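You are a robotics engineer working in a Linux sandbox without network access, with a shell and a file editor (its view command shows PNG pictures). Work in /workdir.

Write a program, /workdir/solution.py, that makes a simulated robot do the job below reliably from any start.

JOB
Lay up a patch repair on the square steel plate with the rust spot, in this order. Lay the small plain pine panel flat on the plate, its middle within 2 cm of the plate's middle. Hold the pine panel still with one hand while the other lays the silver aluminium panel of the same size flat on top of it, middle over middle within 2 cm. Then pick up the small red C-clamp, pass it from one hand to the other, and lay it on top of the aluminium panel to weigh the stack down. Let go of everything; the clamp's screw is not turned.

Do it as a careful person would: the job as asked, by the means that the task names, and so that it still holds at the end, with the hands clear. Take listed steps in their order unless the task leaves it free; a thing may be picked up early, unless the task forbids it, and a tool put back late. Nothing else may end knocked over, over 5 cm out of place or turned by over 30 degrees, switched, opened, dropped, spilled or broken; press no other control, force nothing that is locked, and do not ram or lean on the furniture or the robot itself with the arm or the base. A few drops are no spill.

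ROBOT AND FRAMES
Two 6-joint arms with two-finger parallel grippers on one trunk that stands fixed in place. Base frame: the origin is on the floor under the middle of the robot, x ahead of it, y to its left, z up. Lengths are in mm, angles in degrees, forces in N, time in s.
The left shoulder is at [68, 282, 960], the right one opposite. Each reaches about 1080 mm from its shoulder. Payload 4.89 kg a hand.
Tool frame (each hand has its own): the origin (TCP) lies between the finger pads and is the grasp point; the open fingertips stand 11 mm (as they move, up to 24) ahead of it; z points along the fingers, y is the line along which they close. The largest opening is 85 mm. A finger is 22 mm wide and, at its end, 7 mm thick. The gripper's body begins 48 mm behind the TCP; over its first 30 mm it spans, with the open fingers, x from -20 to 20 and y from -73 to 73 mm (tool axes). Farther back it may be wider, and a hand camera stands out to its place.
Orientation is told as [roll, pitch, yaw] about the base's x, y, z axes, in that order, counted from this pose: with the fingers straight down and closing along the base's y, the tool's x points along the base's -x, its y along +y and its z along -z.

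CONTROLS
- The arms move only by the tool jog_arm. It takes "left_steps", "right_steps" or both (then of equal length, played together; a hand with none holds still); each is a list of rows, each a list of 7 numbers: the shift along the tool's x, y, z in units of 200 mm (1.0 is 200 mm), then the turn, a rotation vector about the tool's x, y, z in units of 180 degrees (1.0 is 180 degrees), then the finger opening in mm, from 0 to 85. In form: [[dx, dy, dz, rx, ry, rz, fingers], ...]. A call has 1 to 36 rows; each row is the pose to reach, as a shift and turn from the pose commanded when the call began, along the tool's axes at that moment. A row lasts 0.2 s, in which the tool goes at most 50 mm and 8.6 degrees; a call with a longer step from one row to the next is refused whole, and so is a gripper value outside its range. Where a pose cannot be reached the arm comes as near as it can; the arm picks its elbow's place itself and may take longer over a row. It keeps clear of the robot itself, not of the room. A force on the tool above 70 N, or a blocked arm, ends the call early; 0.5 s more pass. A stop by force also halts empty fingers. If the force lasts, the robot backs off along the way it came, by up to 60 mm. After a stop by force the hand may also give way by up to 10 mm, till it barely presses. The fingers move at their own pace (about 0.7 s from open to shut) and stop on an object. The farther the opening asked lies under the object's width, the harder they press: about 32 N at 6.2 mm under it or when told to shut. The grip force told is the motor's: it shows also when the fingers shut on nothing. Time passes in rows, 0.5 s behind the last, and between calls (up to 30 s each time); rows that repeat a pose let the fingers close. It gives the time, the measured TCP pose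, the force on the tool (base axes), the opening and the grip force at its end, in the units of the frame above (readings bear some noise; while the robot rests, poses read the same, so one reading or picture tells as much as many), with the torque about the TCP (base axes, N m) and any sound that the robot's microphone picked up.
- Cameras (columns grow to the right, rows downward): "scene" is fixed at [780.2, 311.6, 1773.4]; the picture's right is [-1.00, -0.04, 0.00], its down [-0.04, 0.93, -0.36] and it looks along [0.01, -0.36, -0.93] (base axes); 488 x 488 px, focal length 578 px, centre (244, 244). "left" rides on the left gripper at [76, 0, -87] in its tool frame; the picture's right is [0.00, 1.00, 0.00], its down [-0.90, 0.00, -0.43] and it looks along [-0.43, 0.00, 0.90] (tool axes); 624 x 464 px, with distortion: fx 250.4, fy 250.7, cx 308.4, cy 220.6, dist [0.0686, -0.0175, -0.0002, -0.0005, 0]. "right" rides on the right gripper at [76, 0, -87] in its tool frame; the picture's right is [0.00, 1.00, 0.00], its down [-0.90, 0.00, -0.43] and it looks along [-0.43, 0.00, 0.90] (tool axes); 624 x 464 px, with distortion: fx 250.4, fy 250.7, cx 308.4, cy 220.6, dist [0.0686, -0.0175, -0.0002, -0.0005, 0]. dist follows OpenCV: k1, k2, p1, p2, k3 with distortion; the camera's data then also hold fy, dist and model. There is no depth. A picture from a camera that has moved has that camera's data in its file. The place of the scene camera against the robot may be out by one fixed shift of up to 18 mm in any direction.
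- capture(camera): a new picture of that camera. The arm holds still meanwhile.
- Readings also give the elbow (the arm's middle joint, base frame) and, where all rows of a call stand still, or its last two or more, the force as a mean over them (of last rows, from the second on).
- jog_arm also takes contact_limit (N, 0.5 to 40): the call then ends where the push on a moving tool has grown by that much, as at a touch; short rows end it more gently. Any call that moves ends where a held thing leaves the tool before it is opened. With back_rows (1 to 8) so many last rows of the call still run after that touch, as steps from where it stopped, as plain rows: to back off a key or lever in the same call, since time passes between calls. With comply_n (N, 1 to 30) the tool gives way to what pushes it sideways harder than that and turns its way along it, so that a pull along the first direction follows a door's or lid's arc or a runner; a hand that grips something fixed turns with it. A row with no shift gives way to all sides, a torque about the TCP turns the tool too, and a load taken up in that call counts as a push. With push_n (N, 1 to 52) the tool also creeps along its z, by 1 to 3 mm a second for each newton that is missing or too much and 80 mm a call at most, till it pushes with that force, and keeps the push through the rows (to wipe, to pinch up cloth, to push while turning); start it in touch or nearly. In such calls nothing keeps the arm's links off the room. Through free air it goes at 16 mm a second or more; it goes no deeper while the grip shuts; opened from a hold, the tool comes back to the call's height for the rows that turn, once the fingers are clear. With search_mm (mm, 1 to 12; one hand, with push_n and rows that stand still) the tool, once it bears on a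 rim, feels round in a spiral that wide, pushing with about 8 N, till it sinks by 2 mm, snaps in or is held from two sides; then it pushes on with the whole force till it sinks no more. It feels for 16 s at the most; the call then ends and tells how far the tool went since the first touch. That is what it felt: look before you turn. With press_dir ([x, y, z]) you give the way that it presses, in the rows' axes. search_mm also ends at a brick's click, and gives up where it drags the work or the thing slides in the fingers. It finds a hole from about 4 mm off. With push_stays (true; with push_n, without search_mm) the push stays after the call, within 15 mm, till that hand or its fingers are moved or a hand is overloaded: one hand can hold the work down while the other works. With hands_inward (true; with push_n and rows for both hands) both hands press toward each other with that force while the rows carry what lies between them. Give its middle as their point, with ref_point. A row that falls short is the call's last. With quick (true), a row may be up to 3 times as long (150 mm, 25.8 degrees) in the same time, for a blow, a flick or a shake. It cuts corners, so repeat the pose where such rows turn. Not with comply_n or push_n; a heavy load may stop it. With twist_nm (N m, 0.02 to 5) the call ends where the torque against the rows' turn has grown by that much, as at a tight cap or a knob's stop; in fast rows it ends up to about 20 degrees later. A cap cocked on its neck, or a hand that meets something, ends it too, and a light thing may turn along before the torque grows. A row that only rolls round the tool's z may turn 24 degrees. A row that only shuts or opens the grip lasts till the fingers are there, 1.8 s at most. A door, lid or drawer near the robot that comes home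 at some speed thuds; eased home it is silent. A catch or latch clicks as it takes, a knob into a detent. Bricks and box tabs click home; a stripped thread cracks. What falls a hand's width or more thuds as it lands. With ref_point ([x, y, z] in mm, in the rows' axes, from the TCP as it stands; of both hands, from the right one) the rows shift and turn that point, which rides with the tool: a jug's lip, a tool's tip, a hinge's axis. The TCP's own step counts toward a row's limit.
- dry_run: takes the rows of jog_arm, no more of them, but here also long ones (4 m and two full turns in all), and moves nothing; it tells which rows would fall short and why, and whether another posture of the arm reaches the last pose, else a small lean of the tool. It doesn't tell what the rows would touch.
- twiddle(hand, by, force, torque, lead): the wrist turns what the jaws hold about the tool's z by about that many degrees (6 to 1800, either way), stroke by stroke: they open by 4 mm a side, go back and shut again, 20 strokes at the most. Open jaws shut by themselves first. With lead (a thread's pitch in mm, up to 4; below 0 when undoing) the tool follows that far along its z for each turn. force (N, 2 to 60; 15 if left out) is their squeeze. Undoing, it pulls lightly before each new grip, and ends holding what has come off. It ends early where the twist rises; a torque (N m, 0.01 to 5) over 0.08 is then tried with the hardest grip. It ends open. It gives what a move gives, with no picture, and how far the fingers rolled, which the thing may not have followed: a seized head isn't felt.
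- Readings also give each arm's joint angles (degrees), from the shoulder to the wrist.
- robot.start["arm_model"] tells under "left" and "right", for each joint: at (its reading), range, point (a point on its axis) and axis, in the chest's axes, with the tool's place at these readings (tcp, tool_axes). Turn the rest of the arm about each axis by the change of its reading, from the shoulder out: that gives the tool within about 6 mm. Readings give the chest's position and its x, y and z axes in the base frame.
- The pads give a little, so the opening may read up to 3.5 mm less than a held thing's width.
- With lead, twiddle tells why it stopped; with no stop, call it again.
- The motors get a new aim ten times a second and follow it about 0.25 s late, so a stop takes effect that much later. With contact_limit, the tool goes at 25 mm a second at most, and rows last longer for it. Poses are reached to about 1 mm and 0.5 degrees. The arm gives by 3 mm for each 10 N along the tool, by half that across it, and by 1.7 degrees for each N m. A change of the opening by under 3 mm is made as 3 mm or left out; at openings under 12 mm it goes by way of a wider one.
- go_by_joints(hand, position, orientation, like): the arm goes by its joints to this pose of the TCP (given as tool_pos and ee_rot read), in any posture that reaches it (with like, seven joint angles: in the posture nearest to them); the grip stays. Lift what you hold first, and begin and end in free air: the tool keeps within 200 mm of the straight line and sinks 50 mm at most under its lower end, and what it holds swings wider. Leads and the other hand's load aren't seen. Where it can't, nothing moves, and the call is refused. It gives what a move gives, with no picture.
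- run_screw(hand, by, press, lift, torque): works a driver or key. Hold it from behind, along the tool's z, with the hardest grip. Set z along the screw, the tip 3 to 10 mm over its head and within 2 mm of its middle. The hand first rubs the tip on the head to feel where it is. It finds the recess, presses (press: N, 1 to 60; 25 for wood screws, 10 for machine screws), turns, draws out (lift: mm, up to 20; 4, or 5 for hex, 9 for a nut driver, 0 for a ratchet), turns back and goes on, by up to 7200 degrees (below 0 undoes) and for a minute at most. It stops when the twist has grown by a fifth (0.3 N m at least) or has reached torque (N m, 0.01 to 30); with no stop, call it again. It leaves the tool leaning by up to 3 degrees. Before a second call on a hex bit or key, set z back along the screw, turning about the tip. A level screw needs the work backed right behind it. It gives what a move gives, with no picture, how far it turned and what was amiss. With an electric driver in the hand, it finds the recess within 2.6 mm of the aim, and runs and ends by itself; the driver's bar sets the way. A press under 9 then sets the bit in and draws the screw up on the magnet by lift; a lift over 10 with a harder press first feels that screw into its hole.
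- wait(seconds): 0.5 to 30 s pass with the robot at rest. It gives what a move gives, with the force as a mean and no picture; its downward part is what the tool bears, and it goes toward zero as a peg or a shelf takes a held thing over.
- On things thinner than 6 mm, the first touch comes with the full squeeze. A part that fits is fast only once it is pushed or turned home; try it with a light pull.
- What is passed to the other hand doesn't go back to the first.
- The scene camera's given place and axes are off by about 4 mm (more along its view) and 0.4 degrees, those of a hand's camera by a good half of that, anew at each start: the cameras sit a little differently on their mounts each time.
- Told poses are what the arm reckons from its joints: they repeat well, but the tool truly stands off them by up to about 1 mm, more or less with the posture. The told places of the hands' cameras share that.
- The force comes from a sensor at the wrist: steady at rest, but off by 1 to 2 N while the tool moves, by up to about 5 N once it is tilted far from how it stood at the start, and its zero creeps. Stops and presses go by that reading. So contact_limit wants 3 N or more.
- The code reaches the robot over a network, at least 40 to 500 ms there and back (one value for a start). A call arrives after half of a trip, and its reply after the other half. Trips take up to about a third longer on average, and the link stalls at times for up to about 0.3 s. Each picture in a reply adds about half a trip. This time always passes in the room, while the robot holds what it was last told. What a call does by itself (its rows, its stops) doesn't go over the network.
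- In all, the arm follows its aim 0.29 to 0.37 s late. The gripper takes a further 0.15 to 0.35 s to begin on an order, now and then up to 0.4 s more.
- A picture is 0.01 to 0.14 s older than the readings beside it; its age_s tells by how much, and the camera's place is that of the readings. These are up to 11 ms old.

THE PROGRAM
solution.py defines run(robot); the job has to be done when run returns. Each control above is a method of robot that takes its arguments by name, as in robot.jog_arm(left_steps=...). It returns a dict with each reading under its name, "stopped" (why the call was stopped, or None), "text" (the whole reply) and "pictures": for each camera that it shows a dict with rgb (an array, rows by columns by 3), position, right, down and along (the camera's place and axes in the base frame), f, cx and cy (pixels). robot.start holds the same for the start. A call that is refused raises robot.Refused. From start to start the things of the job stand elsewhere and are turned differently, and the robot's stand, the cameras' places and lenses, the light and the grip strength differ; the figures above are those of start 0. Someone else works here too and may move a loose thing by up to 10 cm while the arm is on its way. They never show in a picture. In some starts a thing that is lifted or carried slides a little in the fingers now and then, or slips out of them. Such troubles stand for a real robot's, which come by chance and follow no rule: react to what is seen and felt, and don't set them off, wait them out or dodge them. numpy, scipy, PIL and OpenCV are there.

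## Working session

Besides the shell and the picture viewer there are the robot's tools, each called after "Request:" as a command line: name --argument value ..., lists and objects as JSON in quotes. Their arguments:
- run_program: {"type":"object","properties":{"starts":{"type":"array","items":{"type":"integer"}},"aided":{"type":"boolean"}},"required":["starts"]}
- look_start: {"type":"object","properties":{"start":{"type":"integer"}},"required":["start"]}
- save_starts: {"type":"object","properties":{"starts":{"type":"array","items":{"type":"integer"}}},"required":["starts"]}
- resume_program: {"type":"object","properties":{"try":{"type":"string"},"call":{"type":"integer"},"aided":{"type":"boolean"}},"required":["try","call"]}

Start 0 reads:
t: 0.0
left_tool_pos: [686.1, 322.7, 1057.8]
left_ee_rot: [0.0, 0.0, 0.0]
left_force: [0.0, 0.0, 0.0]
left_wrist_torque: [0.0, 0.0, 0.0]
left_finger_gap: 85.2
left_grasp_force: 0.2
left_joint angles: [-3.4, 18.2, 0.0, 81.2, 99.4, 90.0, -3.4]
left_elbow: [193.1, 421.0, 1364.0]
right_tool_pos: [514.4, -222.0, 1076.4]
right_ee_rot: [0.0, 0.0, 0.0]
right_force: [0.0, 0.0, 0.0]
right_wrist_torque: [0.0, 0.0, 0.0]
right_finger_gap: 85.2
right_grasp_force: 0.1
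right_joint angles: [7.8, -1.2, 0.0, 101.0, 99.8, 90.0, 7.8]
right_elbow: [49.9, -414.0, 1384.9]
chest position: [0.0, -0.1, 960.1]
chest axes: [[1.0, 0.0, 0.0], [0.0, 1.0, 0.0], [0.0, 0.0, 1.0]]
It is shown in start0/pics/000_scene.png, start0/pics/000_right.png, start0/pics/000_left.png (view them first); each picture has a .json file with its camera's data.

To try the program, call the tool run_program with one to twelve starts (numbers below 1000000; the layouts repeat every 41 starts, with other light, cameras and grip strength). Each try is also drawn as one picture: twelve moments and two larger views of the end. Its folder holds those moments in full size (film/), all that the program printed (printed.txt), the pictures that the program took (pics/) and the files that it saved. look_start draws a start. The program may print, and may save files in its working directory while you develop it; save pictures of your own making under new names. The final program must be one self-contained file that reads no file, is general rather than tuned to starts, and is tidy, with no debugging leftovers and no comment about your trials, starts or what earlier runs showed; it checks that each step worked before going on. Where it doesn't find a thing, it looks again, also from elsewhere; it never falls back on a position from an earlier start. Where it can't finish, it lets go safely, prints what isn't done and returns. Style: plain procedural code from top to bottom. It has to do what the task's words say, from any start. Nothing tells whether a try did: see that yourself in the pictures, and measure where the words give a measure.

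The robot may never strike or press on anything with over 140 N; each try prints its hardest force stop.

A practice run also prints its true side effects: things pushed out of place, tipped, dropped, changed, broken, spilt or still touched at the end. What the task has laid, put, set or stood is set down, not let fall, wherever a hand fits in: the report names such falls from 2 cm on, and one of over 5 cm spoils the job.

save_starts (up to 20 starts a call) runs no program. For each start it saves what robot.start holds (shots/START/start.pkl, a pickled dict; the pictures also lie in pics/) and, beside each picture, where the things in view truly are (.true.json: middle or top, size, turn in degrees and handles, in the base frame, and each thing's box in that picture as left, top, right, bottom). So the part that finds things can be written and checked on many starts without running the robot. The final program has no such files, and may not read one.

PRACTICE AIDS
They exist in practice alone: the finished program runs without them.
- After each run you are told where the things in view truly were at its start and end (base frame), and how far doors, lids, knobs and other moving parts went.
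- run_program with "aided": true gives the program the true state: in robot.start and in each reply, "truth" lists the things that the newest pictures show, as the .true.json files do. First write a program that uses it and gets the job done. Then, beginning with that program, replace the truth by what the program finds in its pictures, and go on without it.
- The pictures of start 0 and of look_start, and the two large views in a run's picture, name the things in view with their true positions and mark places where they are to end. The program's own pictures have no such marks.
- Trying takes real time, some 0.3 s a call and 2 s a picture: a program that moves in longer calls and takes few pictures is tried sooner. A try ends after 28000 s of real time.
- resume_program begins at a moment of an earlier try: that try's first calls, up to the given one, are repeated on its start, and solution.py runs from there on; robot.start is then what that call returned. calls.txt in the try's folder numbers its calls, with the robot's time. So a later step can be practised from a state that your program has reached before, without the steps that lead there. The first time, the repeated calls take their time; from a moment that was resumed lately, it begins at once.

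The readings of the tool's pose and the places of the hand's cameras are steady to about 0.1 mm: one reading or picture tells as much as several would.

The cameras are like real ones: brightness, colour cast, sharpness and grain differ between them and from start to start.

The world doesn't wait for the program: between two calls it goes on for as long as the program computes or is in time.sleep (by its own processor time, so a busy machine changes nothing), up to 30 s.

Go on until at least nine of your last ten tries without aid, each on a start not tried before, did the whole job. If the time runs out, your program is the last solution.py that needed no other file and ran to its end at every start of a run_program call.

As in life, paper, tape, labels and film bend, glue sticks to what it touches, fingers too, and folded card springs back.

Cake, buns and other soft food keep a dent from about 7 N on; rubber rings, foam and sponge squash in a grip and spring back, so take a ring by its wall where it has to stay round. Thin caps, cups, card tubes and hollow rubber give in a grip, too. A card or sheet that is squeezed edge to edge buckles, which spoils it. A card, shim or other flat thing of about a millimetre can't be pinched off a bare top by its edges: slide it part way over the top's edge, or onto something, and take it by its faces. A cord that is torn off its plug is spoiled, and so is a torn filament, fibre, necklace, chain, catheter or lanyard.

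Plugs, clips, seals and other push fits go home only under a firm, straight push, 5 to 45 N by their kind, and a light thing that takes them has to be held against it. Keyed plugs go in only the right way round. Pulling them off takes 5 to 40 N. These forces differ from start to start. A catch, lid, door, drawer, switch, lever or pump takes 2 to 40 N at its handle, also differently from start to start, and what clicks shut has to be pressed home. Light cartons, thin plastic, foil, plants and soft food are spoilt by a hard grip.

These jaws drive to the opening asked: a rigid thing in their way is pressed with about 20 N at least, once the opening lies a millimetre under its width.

```bash
cd /workdir; ls -laR . | head -50; cat start0/pics/*.json; nproc; free -g; python3 -c "import cv2, scipy, numpy; print(cv2.__version__, scipy.__version__, numpy.__version__)"
```

```text
.:
total 16
drwxr-xr-x  4 agent agent 4096 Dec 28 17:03 .
drwxr-xr-x 22 root  root  4096 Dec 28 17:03 ..
drwxr-xr-x  2 agent agent 4096 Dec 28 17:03 pics
drwxr-xr-x  3 agent agent 4096 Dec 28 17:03 start0

./pics:
total 8
drwxr-xr-x 2 agent agent 4096 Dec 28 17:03 .
drwxr-xr-x 4 agent agent 4096 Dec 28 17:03 ..

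./start0:
total 12
drwxr-xr-x 3 agent agent 4096 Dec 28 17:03 .
drwxr-xr-x 4 agent agent 4096 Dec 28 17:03 ..
drwxr-xr-x 2 agent agent 4096 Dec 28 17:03 pics

./start0/pics:
total 1144
drwxr-xr-x 2 agent agent   4096 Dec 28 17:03 .
drwxr-xr-x 3 agent agent   4096 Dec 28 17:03 ..
-rw-r--r-- 1 agent agent    273 Jan  1  1970 000_left.json
-rw-r--r-- 1 agent agent 400791 Jan  1  1970 000_left.png
-rw-r--r-- 1 agent agent    275 Jan  1  1970 000_right.json
-rw-r--r-- 1 agent agent 405567 Jan  1  1970 000_right.png
-rw-r--r-- 1 agent agent    195 Jan  1  1970 000_scene.json
-rw-r--r-- 1 agent agent 336586 Jan  1  1970 000_scene.png
{"position": [610.2, 323.6, 1145.5], "right": [-0.0002, 1.0, 0.0002], "down": [0.9026, 0.0001, 0.4305], "along": [0.4305, 0.0002, -0.9026], "f": 250.4, "cx": 308.4, "cy": 220.6, "fy": 250.7, "dist": [0.0686, -0.0175, -0.0002, -0.0005, 0], "model": "radial", "age_s": 0.023}{"position": [439.6, -222.1, 1162.9], "right": [-0.0001, 1.0, 0.0006], "down": [0.9026, -0.0002, 0.4305], "along": [0.4305, 0.0006, -0.9026], "f": 250.4, "cx": 308.4, "cy": 220.6, "fy": 250.7, "dist": [0.0686, -0.0175, -0.0002, -0.0005, 0], "model": "radial", "age_s": 0.025}{"position": [780.2, 311.6, 1773.4], "right": [-0.9992, -0.0402, 0.0], "down": [-0.0375, 0.9332, -0.3573], "along": [0.0144, -0.357, -0.934], "f": 577.9, "cx": 244.0, "cy": 244.0, "age_s": 0.053}2
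               total        used        free      shared  buff/cache   available
Mem:               3           0           3           0           0           3
Swap:              0           0           0
4.12.0 1.16.1 2.3.5
```

View /workdir/start0/pics/000_scene.png

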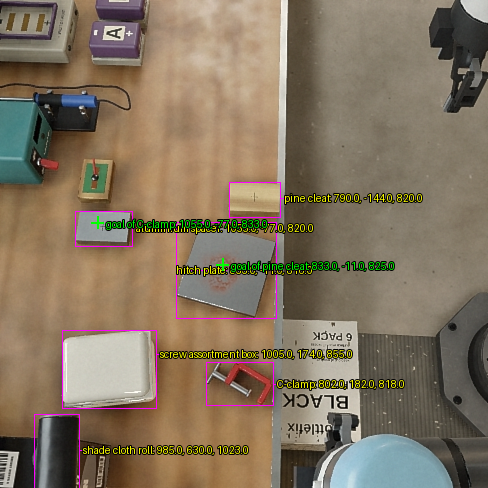

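View /workdir/start0/pics/000_right.png

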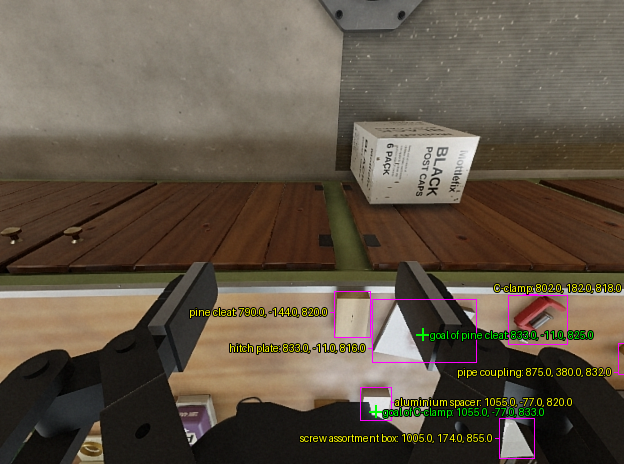

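View /workdir/start0/pics/000_left.png

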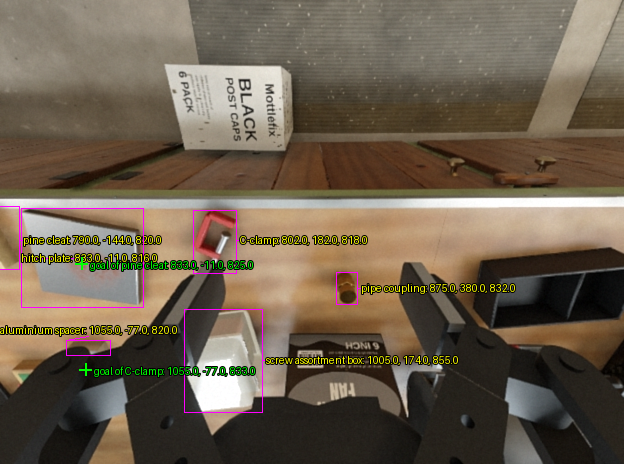

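Request:
save_starts --starts '[0,1,2,3,4,5,6,7,8,9,10,11,12,13,14,15,16,17,18,19]'

```text
shots/0: start.pkl, pics/000_scene.true.json, pics/000_right.true.json, pics/000_left.true.json
shots/1: start.pkl, pics/000_scene.true.json, pics/000_right.true.json, pics/000_left.true.json
shots/2: start.pkl, pics/000_scene.true.json, pics/000_right.true.json, pics/000_left.true.json
shots/3: start.pkl, pics/000_scene.true.json, pics/000_right.true.json, pics/000_left.true.json
shots/4: start.pkl, pics/000_scene.true.json, pics/000_right.true.json, pics/000_left.true.json
shots/5: start.pkl, pics/000_scene.true.json, pics/000_right.true.json, pics/000_left.true.json
shots/6: start.pkl, pics/000_scene.true.json, pics/000_right.true.json, pics/000_left.true.json
shots/7: start.pkl, pics/000_scene.true.json, pics/000_right.true.json, pics/000_left.true.json
shots/8: start.pkl, pics/000_scene.true.json, pics/000_right.true.json, pics/000_left.true.json
shots/9: start.pkl, pics/000_scene.true.json, pics/000_right.true.json, pics/000_left.true.json
shots/10: start.pkl, pics/000_scene.true.json, pics/000_right.true.json, pics/000_left.true.json
shots/11: start.pkl, pics/000_scene.true.json, pics/000_right.true.json, pics/000_left.true.json
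shots/12: start.pkl, pics/000_scene.true.json, pics/000_right.true.json, pics/000_left.true.json
shots/13: start.pkl, pics/000_scene.true.json, pics/000_right.true.json, pics/000_left.true.json
shots/14: start.pkl, pics/000_scene.true.json, pics/000_right.true.json, pics/000_left.true.json
shots/15: start.pkl, pics/000_scene.true.json, pics/000_right.true.json, pics/000_left.true.json
shots/16: start.pkl, pics/000_scene.true.json, pics/000_right.true.json, pics/000_left.true.json
shots/17: start.pkl, pics/000_scene.true.json, pics/000_right.true.json, pics/000_left.true.json
shots/18: start.pkl, pics/000_scene.true.json, pics/000_right.true.json, pics/000_left.true.json
shots/19: start.pkl, pics/000_scene.true.json, pics/000_right.true.json, pics/000_left.true.json
```

```bash
cd /workdir; cat shots/0/pics/000_scene.true.json; echo; ls shots/0/pics; python3 -c "
import pickle
d=pickle.load(open('shots/0/start.pkl','rb'))
for k,v in d.items():
    if k!='pictures': print(k,':',v)
for k,v in d['pictures'].items():
    print(k,{a:(b if a!='rgb' else b.shape) for a,b in v.items()})
"
```

```text
{"time_s": 0.0, "things": [{"name": "pine cleat", "centre": [790.0, -144.0, 820.0], "size": [90.0, 56.0, 20.0], "yaw": 0.0, "tilt": 0, "foot_top_z": [810.0, 830.0], "box": [229, 182, 280, 217]}, {"name": "hitch plate", "centre": [833.0, -11.0, 816.0], "size": [140.0, 140.0, 12.0], "yaw": 166.0, "tilt": 0, "foot_top_z": [810.0, 822.0], "box": [176, 222, 276, 318]}, {"name": "aluminium spacer", "centre": [1055.0, -77.0, 820.0], "size": [90.0, 56.0, 20.0], "yaw": 0.0, "tilt": 0, "foot_top_z": [810.0, 830.0], "box": [75, 211, 132, 246]}, {"name": "C-clamp", "centre": [802.0, 182.0, 818.0], "size": [56.0, 95.0, 16.0], "yaw": 62.0, "tilt": 0, "foot_top_z": [810.0, 826.0], "box": [206, 362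, 273, 405]}, {"name": "pipe coupling", "centre": [875.0, 380.0, 832.0], "size": [44.0, 26.0, 30.0], "yaw": -107.0, "tilt": 90, "foot_top_z": [810.0, 854.0]}, {"name": "screw assortment box", "centre": [1005.0, 174.0, 855.0], "size": [130.0, 103.0, 90.0], "yaw": 8.0, "tilt": 0, "foot_top_z": [810.0, 900.0], "box": [62, 330, 156, 408]}, {"name": "shade cloth roll", "centre": [985.0, 630.0, 1023.0], "size": [46.0, 740.0, 46.0], "yaw": 5.0, "tilt": 0, "foot_top_z": [1000.0, 1046.0], "box": [34, 414, 79, 488]}]}
000_left.json
000_left.png
000_left.true.json
000_right.json
000_right.png
000_right.true.json
000_scene.json
000_scene.png
000_scene.true.json
stopped : None
text : t: 0.0
left_tool_pos: [686.1, 322.7, 1057.8]
left_ee_rot: [0.0, 0.0, 0.0]
left_force: [0.0, 0.0, 0.0]
left_wrist_torque: [0.0, 0.0, 0.0]
left_finger_gap: 85.2
left_grasp_force: 0.2
left_joint angles: [-3.4, 18.2, 0.0, 81.2, 99.4, 90.0, -3.4]
left_elbow: [193.1, 421.0, 1364.0]
right_tool_pos: [514.4, -222.0, 1076.4]
right_ee_rot: [0.0, 0.0, 0.0]
right_force: [0.0, 0.0, 0.0]
right_wrist_torque: [0.0, 0.0, 0.0]
right_finger_gap: 85.2
right_grasp_force: 0.1
right_joint angles: [7.8, -1.2, 0.0, 101.0, 99.8, 90.0, 7.8]
right_elbow: [49.9, -414.0, 1384.9]
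chest position: [0.0, -0.1, 960.1]
chest axes: [[1.0, 0.0, 0.0], [0.0, 1.0, 0.0], [0.0, 0.0, 1.0]]
t : 0.0
left_tool_pos : [686.1, 322.7, 1057.8]
left_ee_rot : [0.0, 0.0, 0.0]
left_force : [0.0, 0.0, 0.0]
left_wrist_torque : [0.0, 0.0, 0.0]
left_finger_gap : 85.2
left_grasp_force : 0.2
left_joint angles : [-3.4, 18.2, 0.0, 81.2, 99.4, 90.0, -3.4]
left_elbow : [193.1, 421.0, 1364.0]
right_tool_pos : [514.4, -222.0, 1076.4]
right_ee_rot : [0.0, 0.0, 0.0]
right_force : [0.0, 0.0, 0.0]
right_wrist_torque : [0.0, 0.0, 0.0]
right_finger_gap : 85.2
right_grasp_force : 0.1
right_joint angles : [7.8, -1.2, 0.0, 101.0, 99.8, 90.0, 7.8]
right_elbow : [49.9, -414.0, 1384.9]
chest position : [0.0, -0.1, 960.1]
chest axes : [[1.0, 0.0, 0.0], [0.0, 1.0, 0.0], [0.0, 0.0, 1.0]]
arm_model : {'left': {'at': [-3.38, 18.15, 0.0, 81.21, 99.38, 90.01, -3.39], 'range': [[-170.0, 170.0], [-95.0, 112.0], [0.0, 0.0], [2.0, 164.0], [-66.0, 273.0], [-170.0, 170.0], [-175.0, 175.0]], 'point': [[60.0, 420.0, 0.0], [68.2, 282.2, 0.0], [68.2, 282.2, 0.0], [192.6, 420.8, 403.9], [578.7, 443.7, 340.1], [586.2, 316.9, 340.1], [686.0, 322.8, 240.1]], 'axis': [[0.0, 0.0, -1.0], [-0.059, 0.9983, 0.0], [0.0, 0.0, 0.0], [-0.059, 0.9983, 0.0], [0.059, -0.9983, 0.0], [0.9983, 0.059, 0.0003], [-0.0003, -0.0001, 1.0]], 'slides': [False, False, False, False, False, False, False], 'tcp': [686.1, 322.8, 98.1], 'tool_axes': [[-1.0, 0.0001, -0.0003], [0.0001, 1.0, 0.0001], [0.0003, 0.0001, -1.0]]}, 'right': {'at': [7.81, -1.22, 0.0, 100.99, 99.77, 89.98, 7.83], 'range': [[-170.0, 170.0], [-95.0, 112.0], [0.0, 0.0], [2.0, 164.0], [-66.0, 273.0], [-170.0, 170.0], [-175.0, 175.0]], 'point': [[60.0, -420.0, 0.0], [41.3, -283.3, 0.0], [41.3, -283.3, 0.0], [50.1, -414.3, 424.9], [432.8, -361.8, 358.4], [415.6, -236.0, 358.4],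 [514.6, -222.4, 258.4]], 'axis': [[0.0, 0.0, 1.0], [-0.1359, 0.9907, 0.0], [0.0, 0.0, 0.0], [-0.1359, 0.9907, 0.0], [0.1359, -0.9907, 0.0], [-0.9907, -0.1359, -0.0001], [0.0, 0.0004, -1.0]], 'slides': [False, False, False, False, False, False, False], 'tcp': [514.6, -222.3, 116.4], 'tool_axes': [[-1.0, 0.0004, 0.0], [0.0004, 1.0, 0.0004], [0.0, 0.0004, -1.0]]}}
scene {'position': array([ 780.2,  311.6, 1773.4]), 'right': array([-0.9992, -0.0402,  0.    ]), 'down': array([-0.0375,  0.9332, -0.3573]), 'along': array([ 0.0144, -0.357 , -0.934 ]), 'f': 577.9, 'cx': 244.0, 'cy': 244.0, 'age_s': 0.053, 'rgb': (488, 488, 3)}
right {'position': array([ 439.6, -222.1, 1162.9]), 'right': array([-1.e-04,  1.e+00,  6.e-04]), 'down': array([ 9.026e-01, -2.000e-04,  4.305e-01]), 'along': array([ 4.305e-01,  6.000e-04, -9.026e-01]), 'f': 250.4, 'cx': 308.4, 'cy': 220.6, 'fy': 250.7, 'dist': array([ 0.0686, -0.0175, -0.0002, -0.0005,  0.    ]), 'model': 'radial', 'age_s': 0.025, 'rgb': (464, 624, 3)}
left {'position': array([ 610.2,  323.6, 1145.5]), 'right': array([-2.e-04,  1.e+00,  2.e-04]), 'down': array([9.026e-01, 1.000e-04, 4.305e-01]), 'along': array([ 4.305e-01,  2.000e-04, -9.026e-01]), 'f': 250.4, 'cx': 308.4, 'cy': 220.6, 'fy': 250.7, 'dist': array([ 0.0686, -0.0175, -0.0002, -0.0005,  0.    ]), 'model': 'radial', 'age_s': 0.023, 'rgb': (464, 624, 3)}
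```

Request:
save_starts --starts '[20,21,22,23,24,25,26,27,28,29,30,31,32,33,34,35,36,37,38,39]'

```text
shots/20: start.pkl, pics/000_scene.true.json, pics/000_right.true.json, pics/000_left.true.json
shots/21: start.pkl, pics/000_scene.true.json, pics/000_right.true.json, pics/000_left.true.json
shots/22: start.pkl, pics/000_scene.true.json, pics/000_right.true.json, pics/000_left.true.json
shots/23: start.pkl, pics/000_scene.true.json, pics/000_right.true.json, pics/000_left.true.json
shots/24: start.pkl, pics/000_scene.true.json, pics/000_right.true.json, pics/000_left.true.json
shots/25: start.pkl, pics/000_scene.true.json, pics/000_right.true.json, pics/000_left.true.json
shots/26: start.pkl, pics/000_scene.true.json, pics/000_right.true.json, pics/000_left.true.json
shots/27: start.pkl, pics/000_scene.true.json, pics/000_right.true.json, pics/000_left.true.json
shots/28: start.pkl, pics/000_scene.true.json, pics/000_right.true.json, pics/000_left.true.json
shots/29: start.pkl, pics/000_scene.true.json, pics/000_right.true.json, pics/000_left.true.json
shots/30: start.pkl, pics/000_scene.true.json, pics/000_right.true.json, pics/000_left.true.json
shots/31: start.pkl, pics/000_scene.true.json, pics/000_right.true.json, pics/000_left.true.json
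shots/32: start.pkl, pics/000_scene.true.json, pics/000_right.true.json, pics/000_left.true.json
shots/33: start.pkl, pics/000_scene.true.json, pics/000_right.true.json, pics/000_left.true.json
shots/34: start.pkl, pics/000_scene.true.json, pics/000_right.true.json, pics/000_left.true.json
shots/35: start.pkl, pics/000_scene.true.json, pics/000_right.true.json, pics/000_left.true.json
shots/36: start.pkl, pics/000_scene.true.json, pics/000_right.true.json, pics/000_left.true.json
shots/37: start.pkl, pics/000_scene.true.json, pics/000_right.true.json, pics/000_left.true.json
shots/38: start.pkl, pics/000_scene.true.json, pics/000_right.true.json, pics/000_left.true.json
shots/39: start.pkl, pics/000_scene.true.json, pics/000_right.true.json, pics/000_left.true.json
```

```bash
cd /workdir; cat > summ.py <<'E'
import pickle,json,glob,os,sys
import numpy as np
for s in sorted(int(x) for x in os.listdir('shots')):
    d=pickle.load(open(f'shots/{s}/start.pkl','rb'))
    th={}
    for c in ['left','right','scene']:
        for t in json.load(open(f'shots/{s}/pics/000_{c}.true.json'))['things']:
            if t['name'] not in th or c=='scene': th[t['name']]=t
    print('==',s,'L',d['left_tool_pos'],d['left_ee_rot'],'R',d['right_tool_pos'],d['right_ee_rot'],'chest',d['chest position'],'cam',d['pictures']['scene']['position'],d['pictures']['scene']['f'],d['pictures']['scene']['rgb'].shape)
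    for n,t in th.items(): print('    ',n,t['centre'],t['size'],t['yaw'],t['tilt'],t['foot_top_z'],t.get('box'))
E
python3 summ.py | head -190
```

```text
== 0 L [686.1, 322.7, 1057.8] [0.0, 0.0, 0.0] R [514.4, -222.0, 1076.4] [0.0, 0.0, 0.0] chest [0.0, -0.1, 960.1] cam [ 780.2  311.6 1773.4] 577.9 (488, 488, 3)
     pine cleat [790.0, -144.0, 820.0] [90.0, 56.0, 20.0] 0.0 0 [810.0, 830.0] [229, 182, 280, 217]
     hitch plate [833.0, -11.0, 816.0] [140.0, 140.0, 12.0] 166.0 0 [810.0, 822.0] [176, 222, 276, 318]
     aluminium spacer [1055.0, -77.0, 820.0] [90.0, 56.0, 20.0] 0.0 0 [810.0, 830.0] [75, 211, 132, 246]
     C-clamp [802.0, 182.0, 818.0] [56.0, 95.0, 16.0] 62.0 0 [810.0, 826.0] [206, 362, 273, 405]
     pipe coupling [875.0, 380.0, 832.0] [44.0, 26.0, 30.0] -107.0 90 [810.0, 854.0] None
     screw assortment box [1005.0, 174.0, 855.0] [130.0, 103.0, 90.0] 8.0 0 [810.0, 900.0] [62, 330, 156, 408]
     shade cloth roll [985.0, 630.0, 1023.0] [46.0, 740.0, 46.0] 5.0 0 [1000.0, 1046.0] [34, 414, 79, 488]
== 1 L [610.1, 279.7, 1015.3] [0.0, 0.0, 0.0] R [598.8, -247.9, 1030.7] [0.0, 0.0, 0.0] chest [0.0, 0.0, 960.1] cam [ 931.9  -58.8 1736.6] 508.0 (488, 488, 3)
     pine cleat [826.0, -146.0, 820.0] [90.0, 56.0, 20.0] 0.0 0 [810.0, 830.0] [149, 306, 197, 367]
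     hitch plate [831.0, 3.0, 816.0] [140.0, 140.0, 12.0] 58.0 0 [810.0, 822.0] [206, 264, 299, 357]
     aluminium spacer [929.0, -263.0, 820.0] [90.0, 56.0, 20.0] 0.0 0 [810.0, 830.0] [101, 387, 151, 453]
     C-clamp [798.0, 263.0, 818.0] [56.0, 95.0, 16.0] -161.0 0 [810.0, 826.0] [355, 217, 401, 270]
     pipe coupling [825.0, 380.0, 832.0] [44.0, 26.0, 30.0] -107.0 90 [810.0, 854.0] [434, 223, 458, 243]
     screw assortment box [955.0, 174.0, 855.0] [130.0, 103.0, 90.0] 8.0 0 [810.0, 900.0] [330, 290, 426, 392]
== 2 L [679.9, 282.9, 1008.9] [0.0, 0.1, 0.0] R [623.1, -276.5, 1023.4] [0.0, 0.0, -0.3] chest [0.1, 0.0, 959.9] cam [ 953.1   47.7 1767.3] 408.6 (488, 488, 3)
     pine cleat [808.0, -355.0, 820.0] [90.0, 56.0, 20.0] 0.0 0 [810.0, 830.0] [83, 212, 122, 256]
     hitch plate [847.0, -11.0, 816.0] [140.0, 140.0, 12.0] -147.0 0 [810.0, 822.0] [198, 258, 273, 333]
     aluminium spacer [861.0, -153.0, 820.0] [90.0, 56.0, 20.0] 0.0 0 [810.0, 830.0] [156, 259, 193, 304]
     C-clamp [744.0, 254.0, 818.0] [56.0, 95.0, 16.0] 4.0 0 [810.0, 826.0] [336, 274, 382, 298]
     pipe coupling [825.0, 380.0, 832.0] [44.0, 26.0, 30.0] -107.0 90 [810.0, 854.0] [398, 333, 418, 347]
     screw assortment box [955.0, 174.0, 855.0] [130.0, 103.0, 90.0] 8.0 0 [810.0, 900.0] [274, 332, 333, 408]
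     shade cloth roll [935.0, 630.0, 1023.0] [46.0, 740.0, 46.0] 5.0 0 [1000.0, 1046.0] [358, 385, 488, 444]Traceback (most recent call last):
  File "/workdir/summ.py", line 10, in <module>
    for n,t in th.items(): print('    ',n,t['centre'],t['size'],t['yaw'],t['tilt'],t['foot_top_z'],t.get('box'))
                                                      ~^^^^^^^^
KeyError: 'size'
```

Request:
save_starts --starts '[40,41,42,43,44,45,46,47,48,49,50,51,52,53,54,55,56,57,58,59]'

```text
shots/40: start.pkl, pics/000_scene.true.json, pics/000_right.true.json, pics/000_left.true.json
shots/41: start.pkl, pics/000_scene.true.json, pics/000_right.true.json, pics/000_left.true.json
shots/42: start.pkl, pics/000_scene.true.json, pics/000_right.true.json, pics/000_left.true.json
shots/43: start.pkl, pics/000_scene.true.json, pics/000_right.true.json, pics/000_left.true.json
shots/44: start.pkl, pics/000_scene.true.json, pics/000_right.true.json, pics/000_left.true.json
shots/45: start.pkl, pics/000_scene.true.json, pics/000_right.true.json, pics/000_left.true.json
shots/46: start.pkl, pics/000_scene.true.json, pics/000_right.true.json, pics/000_left.true.json
shots/47: start.pkl, pics/000_scene.true.json, pics/000_right.true.json, pics/000_left.true.json
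shots/48: start.pkl, pics/000_scene.true.json, pics/000_right.true.json, pics/000_left.true.json
shots/49: start.pkl, pics/000_scene.true.json, pics/000_right.true.json, pics/000_left.true.json
shots/50: start.pkl, pics/000_scene.true.json, pics/000_right.true.json, pics/000_left.true.json
shots/51: start.pkl, pics/000_scene.true.json, pics/000_right.true.json, pics/000_left.true.json
shots/52: start.pkl, pics/000_scene.true.json, pics/000_right.true.json, pics/000_left.true.json
shots/53: start.pkl, pics/000_scene.true.json, pics/000_right.true.json, pics/000_left.true.json
shots/54: start.pkl, pics/000_scene.true.json, pics/000_right.true.json, pics/000_left.true.json
shots/55: start.pkl, pics/000_scene.true.json, pics/000_right.true.json, pics/000_left.true.json
shots/56: start.pkl, pics/000_scene.true.json, pics/000_right.true.json, pics/000_left.true.json
shots/57: start.pkl, pics/000_scene.true.json, pics/000_right.true.json, pics/000_left.true.json
shots/58: start.pkl, pics/000_scene.true.json, pics/000_right.true.json, pics/000_left.true.json
shots/59: start.pkl, pics/000_scene.true.json, pics/000_right.true.json, pics/000_left.true.json
```

```bash
cd /workdir; cat > summ.py <<'E'
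import pickle,json,glob,os,sys
import numpy as np
names=set()
for s in sorted(int(x) for x in os.listdir('shots')):
    d=pickle.load(open(f'shots/{s}/start.pkl','rb'))
    th={}
    for c in ['left','right','scene']:
        for t in json.load(open(f'shots/{s}/pics/000_{c}.true.json'))['things']:
            if t['name'] not in th or c=='scene': th[t['name']]=t
    o=f"{s:2d} "
    for n in ['pine cleat','hitch plate','aluminium spacer','C-clamp','screw assortment box']:
        t=th.get(n)
        o+=' | '+( '--' if t is None else f"{t['centre'][0]:.0f},{t['centre'][1]:.0f},{t['centre'][2]:.0f} y{t['yaw']:.0f} t{t['tilt']}"+('' if 'box' in t else '*'))
    print(o, np.round(d['pictures']['scene']['position']),d['pictures']['scene']['f'])
    for n,t in th.items(): names.add((n,str(t.get('size'))))
print(names)
E
python3 summ.py
```

```text
 0  | 790,-144,820 y0 t0 | 833,-11,816 y166 t0 | 1055,-77,820 y0 t0 | 802,182,818 y62 t0 | 1005,174,855 y8 t0 [ 780.  312. 1773.] 577.9
 1  | 826,-146,820 y0 t0 | 831,3,816 y58 t0 | 929,-263,820 y0 t0 | 798,263,818 y-161 t0 | 955,174,855 y8 t0 [ 932.  -59. 1737.] 508.0
 2  | 808,-355,820 y0 t0 | 847,-11,816 y-147 t0 | 861,-153,820 y0 t0 | 744,254,818 y4 t0 | 955,174,855 y8 t0 [ 953.   48. 1767.] 408.6
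 3  | 780,-230,820 y0 t0 | 882,-80,816 y-167 t0 | 745,-339,820 y0 t0 | 734,43,818 y-16 t0 | 955,174,855 y8 t0 [ 880. -270. 1758.] 500.5
 4  | 799,-295,820 y0 t0 | 795,-57,816 y-82 t0 | 913,-272,820 y0 t0 | 772,257,818 y104 t0 | -- [ 915.  -38. 1771.] 475.1
 5  | 873,-198,820 y0 t0 | 1029,-84,816 y94 t0 | 743,-411,820 y0 t0 | 801,202,818 y0 t0 | 955,124,855 y8 t0 [1097.  -18. 1780.] 494.4
 6  | 848,-391,820 y0 t0 | 731,0,816 y-92 t0 | 684,-142,820 y0 t0 | 674,316,818 y29 t0 | 905,124,855 y8 t0 [ 887. -108. 1811.] 458.9
 7  | 766,-169,820 y0 t0 | 787,29,816 y110 t0 | 826,-387,820 y0 t0 | 806,264,818 y0 t0 | 955,224,855 y8 t0 [ 830.  -42. 1806.] 427.9
 8  | 954,-336,820 y0 t0 | 829,-10,816 y-37 t0 | 787,-293,820 y0 t0 | 792,293,818 y3 t0 | -- [ 899.  -85. 1808.] 412.5
 9  | 819,-231,820 y0 t0 | 753,10,816 y-102 t0 | 716,-341,820 y0 t0 | 668,321,818 y19 t0 | 905,224,855 y8 t0 [ 891. -186. 1763.] 424.0
10  | 944,-402,820 y0 t0 | 870,-87,816 y-178 t0 | 919,-202,820 y0 t0 | 804,157,818 y62 t0 | -- [ 808. -144. 1799.] 487.8
11  | 690,71,820 y0 t0 | 1024,33,816 y-30 t0 | 731,-255,820 y0 t0 | 701,249,818 y-151 t0 | 905,224,855 y8 t0 [ 972. -247. 1757.] 465.2
12  | 848,-470,820 y0 t0 | 789,-255,816 y26 t0 | 768,-393,820 y0 t0 | 728,88,818 y-56 t0 | 955,124,855 y8 t0 [ 727.  -34. 1809.] 468.9
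13  | 861,-192,820 y0 t0 | 832,-52,816 y108 t0 | 894,-304,820 y0 t0 | 771,290,818 y38 t0 | 955,224,855 y8 t0 [ 929.  229. 1731.] 460.0
14  | 694,-203,820 y0 t0 | 934,-6,816 y-66 t0 | 725,-363,820 y0 t0 | 744,267,818 y-16 t0 | 905,174,855 y8 t0 [ 816.  -45. 1826.] 444.5
15  | 674,-36,820 y0 t0 | 1014,-71,816 y115 t0 | 714,-317,820 y0 t0 | 849,-20,818 y-156 t0 | 905,124,855 y8 t0 [ 955. -127. 1780.] 470.9
16  | 812,-283,820 y0 t0 | 878,-58,816 y122 t0 | 823,-425,820 y0 t0 | 810,154,818 y32 t0 | -- [ 783.  -77. 1783.] 427.4
17  | 736,-150,820 y0 t0 | 1013,-2,816 y-64 t0 | 712,-261,820 y0 t0 | 741,-45,818 y-73 t0 | 905,174,855 y8 t0 [ 992.  -97. 1781.] 504.7
18  | 790,-263,820 y0 t0 | 912,-12,816 y-131 t0 | 873,-170,820 y0 t0 | 729,45,818 y-1 t0 | 955,174,855 y8 t0 [ 439. -169. 1698.] 558.4
19  | 798,-182,820 y0 t0 | 981,-76,816 y112 t0 | 771,-390,820 y0 t0 | 792,167,818 y-64 t0 | -- [ 997.   55. 1779.] 446.4
20  | 787,-411,820 y0 t0 | 853,-47,816 y-103 t0 | 875,-259,820 y0 t0 | 748,317,818 y-4 t0 | -- [ 680.   32. 1858.] 403.5
21  | 697,-247,820 y0 t0 | 1004,11,816 y110 t0 | 772,-419,820 y0 t0 | 804,3,818 y-71 t0 | 905,174,855 y8 t0 [ 855. -335. 1830.] 497.4
22  | 928,-247,820 y0 t0 | 769,0,816 y171 t0 | 812,-276,820 y0 t0 | 962,49,818 y51 t0 | -- [ 918.   28. 1749.] 489.3
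23  | 930,-329,820 y0 t0 | 868,-2,816 y44 t0 | 741,-271,820 y0 t0 | 792,237,818 y-102 t0 | 955,174,855 y8 t0 [ 796.  -64. 1804.] 391.1
24  | 943,-288,820 y0 t0 | 912,-100,816 y-178 t0 | 936,-442,820 y0 t0 | 734,-37,818 y-5 t0 | -- [ 800.  -78. 1771.] 405.0
25  | 786,-319,820 y0 t0 | 1005,8,816 y-172 t0 | 826,-170,820 y0 t0 | 746,259,818 y158 t0 | -- [ 573.   90. 1785.] 438.6
26  | 777,-447,820 y0 t0 | 973,-76,816 y-86 t0 | 831,-223,820 y0 t0 | 822,86,818 y-167 t0 | 955,124,855 y8 t0 [1094. -127. 1717.] 481.5
27  | 905,-371,820 y0 t0 | 879,-194,816 y54 t0 | 760,-28,820 y0 t0 | 755,148,818 y-113 t0 | -- [ 815.   78. 1762.] 552.0
28  | 854,-153,820 y0 t0 | 700,-21,816 y-10 t0 | 832,-276,820 y0 t0 | 779,299,818 y-92 t0 | 905,174,855 y8 t0 [ 958.    5. 1733.] 431.3
29  | 690,-119,820 y0 t0 | 783,27,816 y-159 t0 | 806,-176,820 y0 t0 | 686,339,818 y-142 t0 | 905,224,855 y8 t0 [ 721.   44. 1751.] 435.8
30  | 756,-251,820 y0 t0 | 765,-76,816 y-163 t0 | 926,-134,820 y0 t0 | 764,111,818 y-130 t0 | -- [ 838. -131. 1723.] 541.6
31  | 916,-189,820 y0 t0 | 834,-10,816 y87 t0 | 809,-280,820 y0 t0 | 858,288,818 y-86 t0 | 955,174,855 y8 t0 [ 825.  288. 1723.] 471.6
32  | 733,-236,820 y0 t0 | 1007,-47,816 y-164 t0 | 769,-95,820 y0 t0 | 820,116,818 y153 t0 | -- [ 973.  -73. 1736.] 477.0
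33  | 747,-192,820 y0 t0 | 916,-16,816 y-124 t0 | 814,-317,820 y0 t0 | 740,37,818 y-119 t0 | 955,174,855 y8 t0 [ 824. -192. 1718.] 539.2
34  | 766,-324,820 y0 t0 | 988,-13,816 y12 t0 | 721,-255,820 y0 t0 | 761,71,818 y-41 t0 | 905,174,855 y8 t0 [1023. -306. 1738.] 490.8
35  | 829,-341,820 y0 t0 | 868,-34,816 y5 t0 | 775,-154,820 y0 t0 | 760,300,818 y157 t0 | -- [ 850. -297. 1737.] 441.9
36  | 676,-308,820 y0 t0 | 966,-14,816 y146 t0 | 814,-175,820 y0 t0 | 701,6,818 y162 t0 | 905,174,855 y8 t0 [ 886. -231. 1786.] 515.7
37  | 802,-256,820 y0 t0 | 1013,-81,816 y79 t0 | 806,-129,820 y0 t0 | 798,100,818 y-14 t0 | 1005,124,855 y8 t0 [1053. -169. 1754.] 450.9
38  | 814,-338,820 y0 t0 | 848,20,816 y-48 t0 | 871,-409,820 y0 t0 | 785,363,818 y81 t0 | -- [ 840. -135. 1852.] 417.0
39  | 760,-398,820 y0 t0 | 739,-189,816 y-38 t0 | 877,-379,820 y0 t0 | 689,95,818 y-128 t0 | 905,124,855 y8 t0 [ 669. -234. 1807.] 456.3
40  | 790,-67,820 y0 t0 | 1029,-44,816 y-179 t0 | 856,-361,820 y0 t0 | 703,25,818 y-70 t0 | 905,124,855 y8 t0 [ 848. -157. 1786.] 513.8
41  | 790,-144,820 y0 t0 | 833,-11,816 y166 t0 | 1055,-77,820 y0 t0 | 802,182,818 y62 t0 | -- [ 931.  -40. 1765.] 443.8
42  | 826,-146,820 y0 t0 | 831,3,816 y58 t0 | 929,-263,820 y0 t0 | 798,263,818 y-161 t0 | -- [ 981.  204. 1740.] 441.0
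43  | 808,-355,820 y0 t0 | 847,-11,816 y-147 t0 | 861,-153,820 y0 t0 | 744,254,818 y4 t0 | -- [ 754.   26. 1803.] 471.0
44  | 780,-230,820 y0 t0 | 882,-80,816 y-167 t0 | 745,-339,820 y0 t0 | 734,43,818 y-16 t0 | -- [ 940. -254. 1712.] 611.3
45  | 799,-295,820 y0 t0 | 795,-57,816 y-82 t0 | 913,-272,820 y0 t0 | 772,257,818 y104 t0 | 955,174,855 y8 t0 [1002.  -49. 1734.] 483.9
46  | 873,-198,820 y0 t0 | 1029,-84,816 y94 t0 | 743,-411,820 y0 t0 | 801,202,818 y0 t0 | 955,124,855 y8 t0 [ 914. -202. 1822.] 440.9
47  | 848,-391,820 y0 t0 | 731,0,816 y-92 t0 | 684,-142,820 y0 t0 | 674,316,818 y29 t0 | 905,124,855 y8 t0 [ 728.  215. 1811.] 422.7
48  | 766,-169,820 y0 t0 | 787,29,816 y110 t0 | 826,-387,820 y0 t0 | 806,264,818 y0 t0 | -- [ 870.  -84. 1798.] 427.8
49  | 954,-336,820 y0 t0 | 829,-10,816 y-37 t0 | 787,-293,820 y0 t0 | 792,293,818 y3 t0 | -- [1012. -232. 1743.] 420.5
50  | 819,-231,820 y0 t0 | 753,10,816 y-102 t0 | 716,-341,820 y0 t0 | 668,321,818 y19 t0 | 905,224,855 y8 t0 [ 324. -120. 1760.] 376.2
51  | 944,-402,820 y0 t0 | 870,-87,816 y-178 t0 | 919,-202,820 y0 t0 | 804,157,818 y62 t0 | -- [ 742. -202. 1944.] 476.0
52  | 690,71,820 y0 t0 | 1024,33,816 y-30 t0 | 731,-255,820 y0 t0 | 701,249,818 y-151 t0 | 905,224,855 y8 t0 [ 790.  -26. 1848.] 507.6
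53  | 848,-470,820 y0 t0 | 789,-255,816 y26 t0 | 768,-393,820 y0 t0 | 728,88,818 y-56 t0 | -- [ 905. -158. 1793.] 435.5
54  | 861,-192,820 y0 t0 | 832,-52,816 y108 t0 | 894,-304,820 y0 t0 | 771,290,818 y38 t0 | -- [ 706.   94. 1784.] 448.5
55  | 694,-203,820 y0 t0 | 934,-6,816 y-66 t0 | 725,-363,820 y0 t0 | 744,267,818 y-16 t0 | 905,174,855 y8 t0 [ 972.   32. 1794.] 467.9
56  | 674,-36,820 y0 t0 | 1014,-71,816 y115 t0 | 714,-317,820 y0 t0 | 849,-20,818 y-156 t0 | 905,124,855 y8 t0 [ 964.   20. 1776.] 451.6
57  | 812,-283,820 y0 t0 | 878,-58,816 y122 t0 | 823,-425,820 y0 t0 | 810,154,818 y32 t0 | -- [ 882.  -79. 1777.] 415.6
58  | 736,-150,820 y0 t0 | 1013,-2,816 y-64 t0 | 712,-261,820 y0 t0 | 741,-45,818 y-73 t0 | 905,174,855 y8 t0 [1030.   22. 1744.] 452.8
59  | 790,-263,820 y0 t0 | 912,-12,816 y-131 t0 | 873,-170,820 y0 t0 | 729,45,818 y-1 t0 | 955,174,855 y8 t0 [ 886.  -78. 1730.] 442.7
{('grinding wheel', 'None'), ('battery cell', '[32.0, 32.0, 60.0]'), ('shade cloth roll', '[46.0, 740.0, 46.0]'), ('pipe coupling', '[44.0, 26.0, 30.0]'), ('drill battery A', '[68.0, 100.0, 56.0]'), ('quench tray', '[100.0, 180.0, 45.0]'), ('soldering iron', '[27.0, 205.0, 27.0]'), ('aluminium spacer', '[90.0, 56.0, 20.0]'), ('drill battery B', '[68.0, 100.0, 56.0]'), ('pine cleat', '[90.0, 56.0, 20.0]'), ('soldering station switch', 'None'), ('hitch plate', '[140.0, 140.0, 12.0]'), ('terminal board', '[80.0, 56.0, 28.0]'), ('window film roll', '[81.0, 840.0, 81.0]'), ('grey stone grinder switch', 'None'), ('C-clamp', '[56.0, 95.0, 16.0]'), ('screw assortment box', '[130.0, 103.0, 90.0]'), ('soldering iron lead', 'None'), ('box', '[170.0, 380.0, 190.0]')}
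```

```bash
cd /workdir; mkdir -p view; cat > mont.py <<'E'
import pickle,sys,cv2,numpy as np
def mont(ims,cols):
    h=max(i.shape[0] for i in ims);w=max(i.shape[1] for i in ims)
    rows=(len(ims)+cols-1)//cols
    M=np.zeros((rows*h,cols*w,3),np.uint8)
    for k,i in enumerate(ims): M[k//cols*h:k//cols*h+i.shape[0],k%cols*w:k%cols*w+i.shape[1]]=i
    return M
if __name__=='__main__':
    cam=sys.argv[1]; ims=[]
    for s in sys.argv[3:]:
        d=pickle.load(open(f'shots/{s}/start.pkl','rb'))
        im=d['pictures'][cam]['rgb'][:,:,::-1].copy()
        cv2.putText(im,s,(5,20),0,0.7,(0,255,255),2)
        ims.append(im)
    cv2.imwrite(sys.argv[2],mont(ims,4 if cam=='scene' else 3))
E
python3 mont.py scene view/a.png 0 1 2 3 4 5 6 7 8 9 10 11;python3 mont.py scene view/b.png 12 13 14 15 16 17 18 19 20 21 22 23
```

```text
(no output)
```

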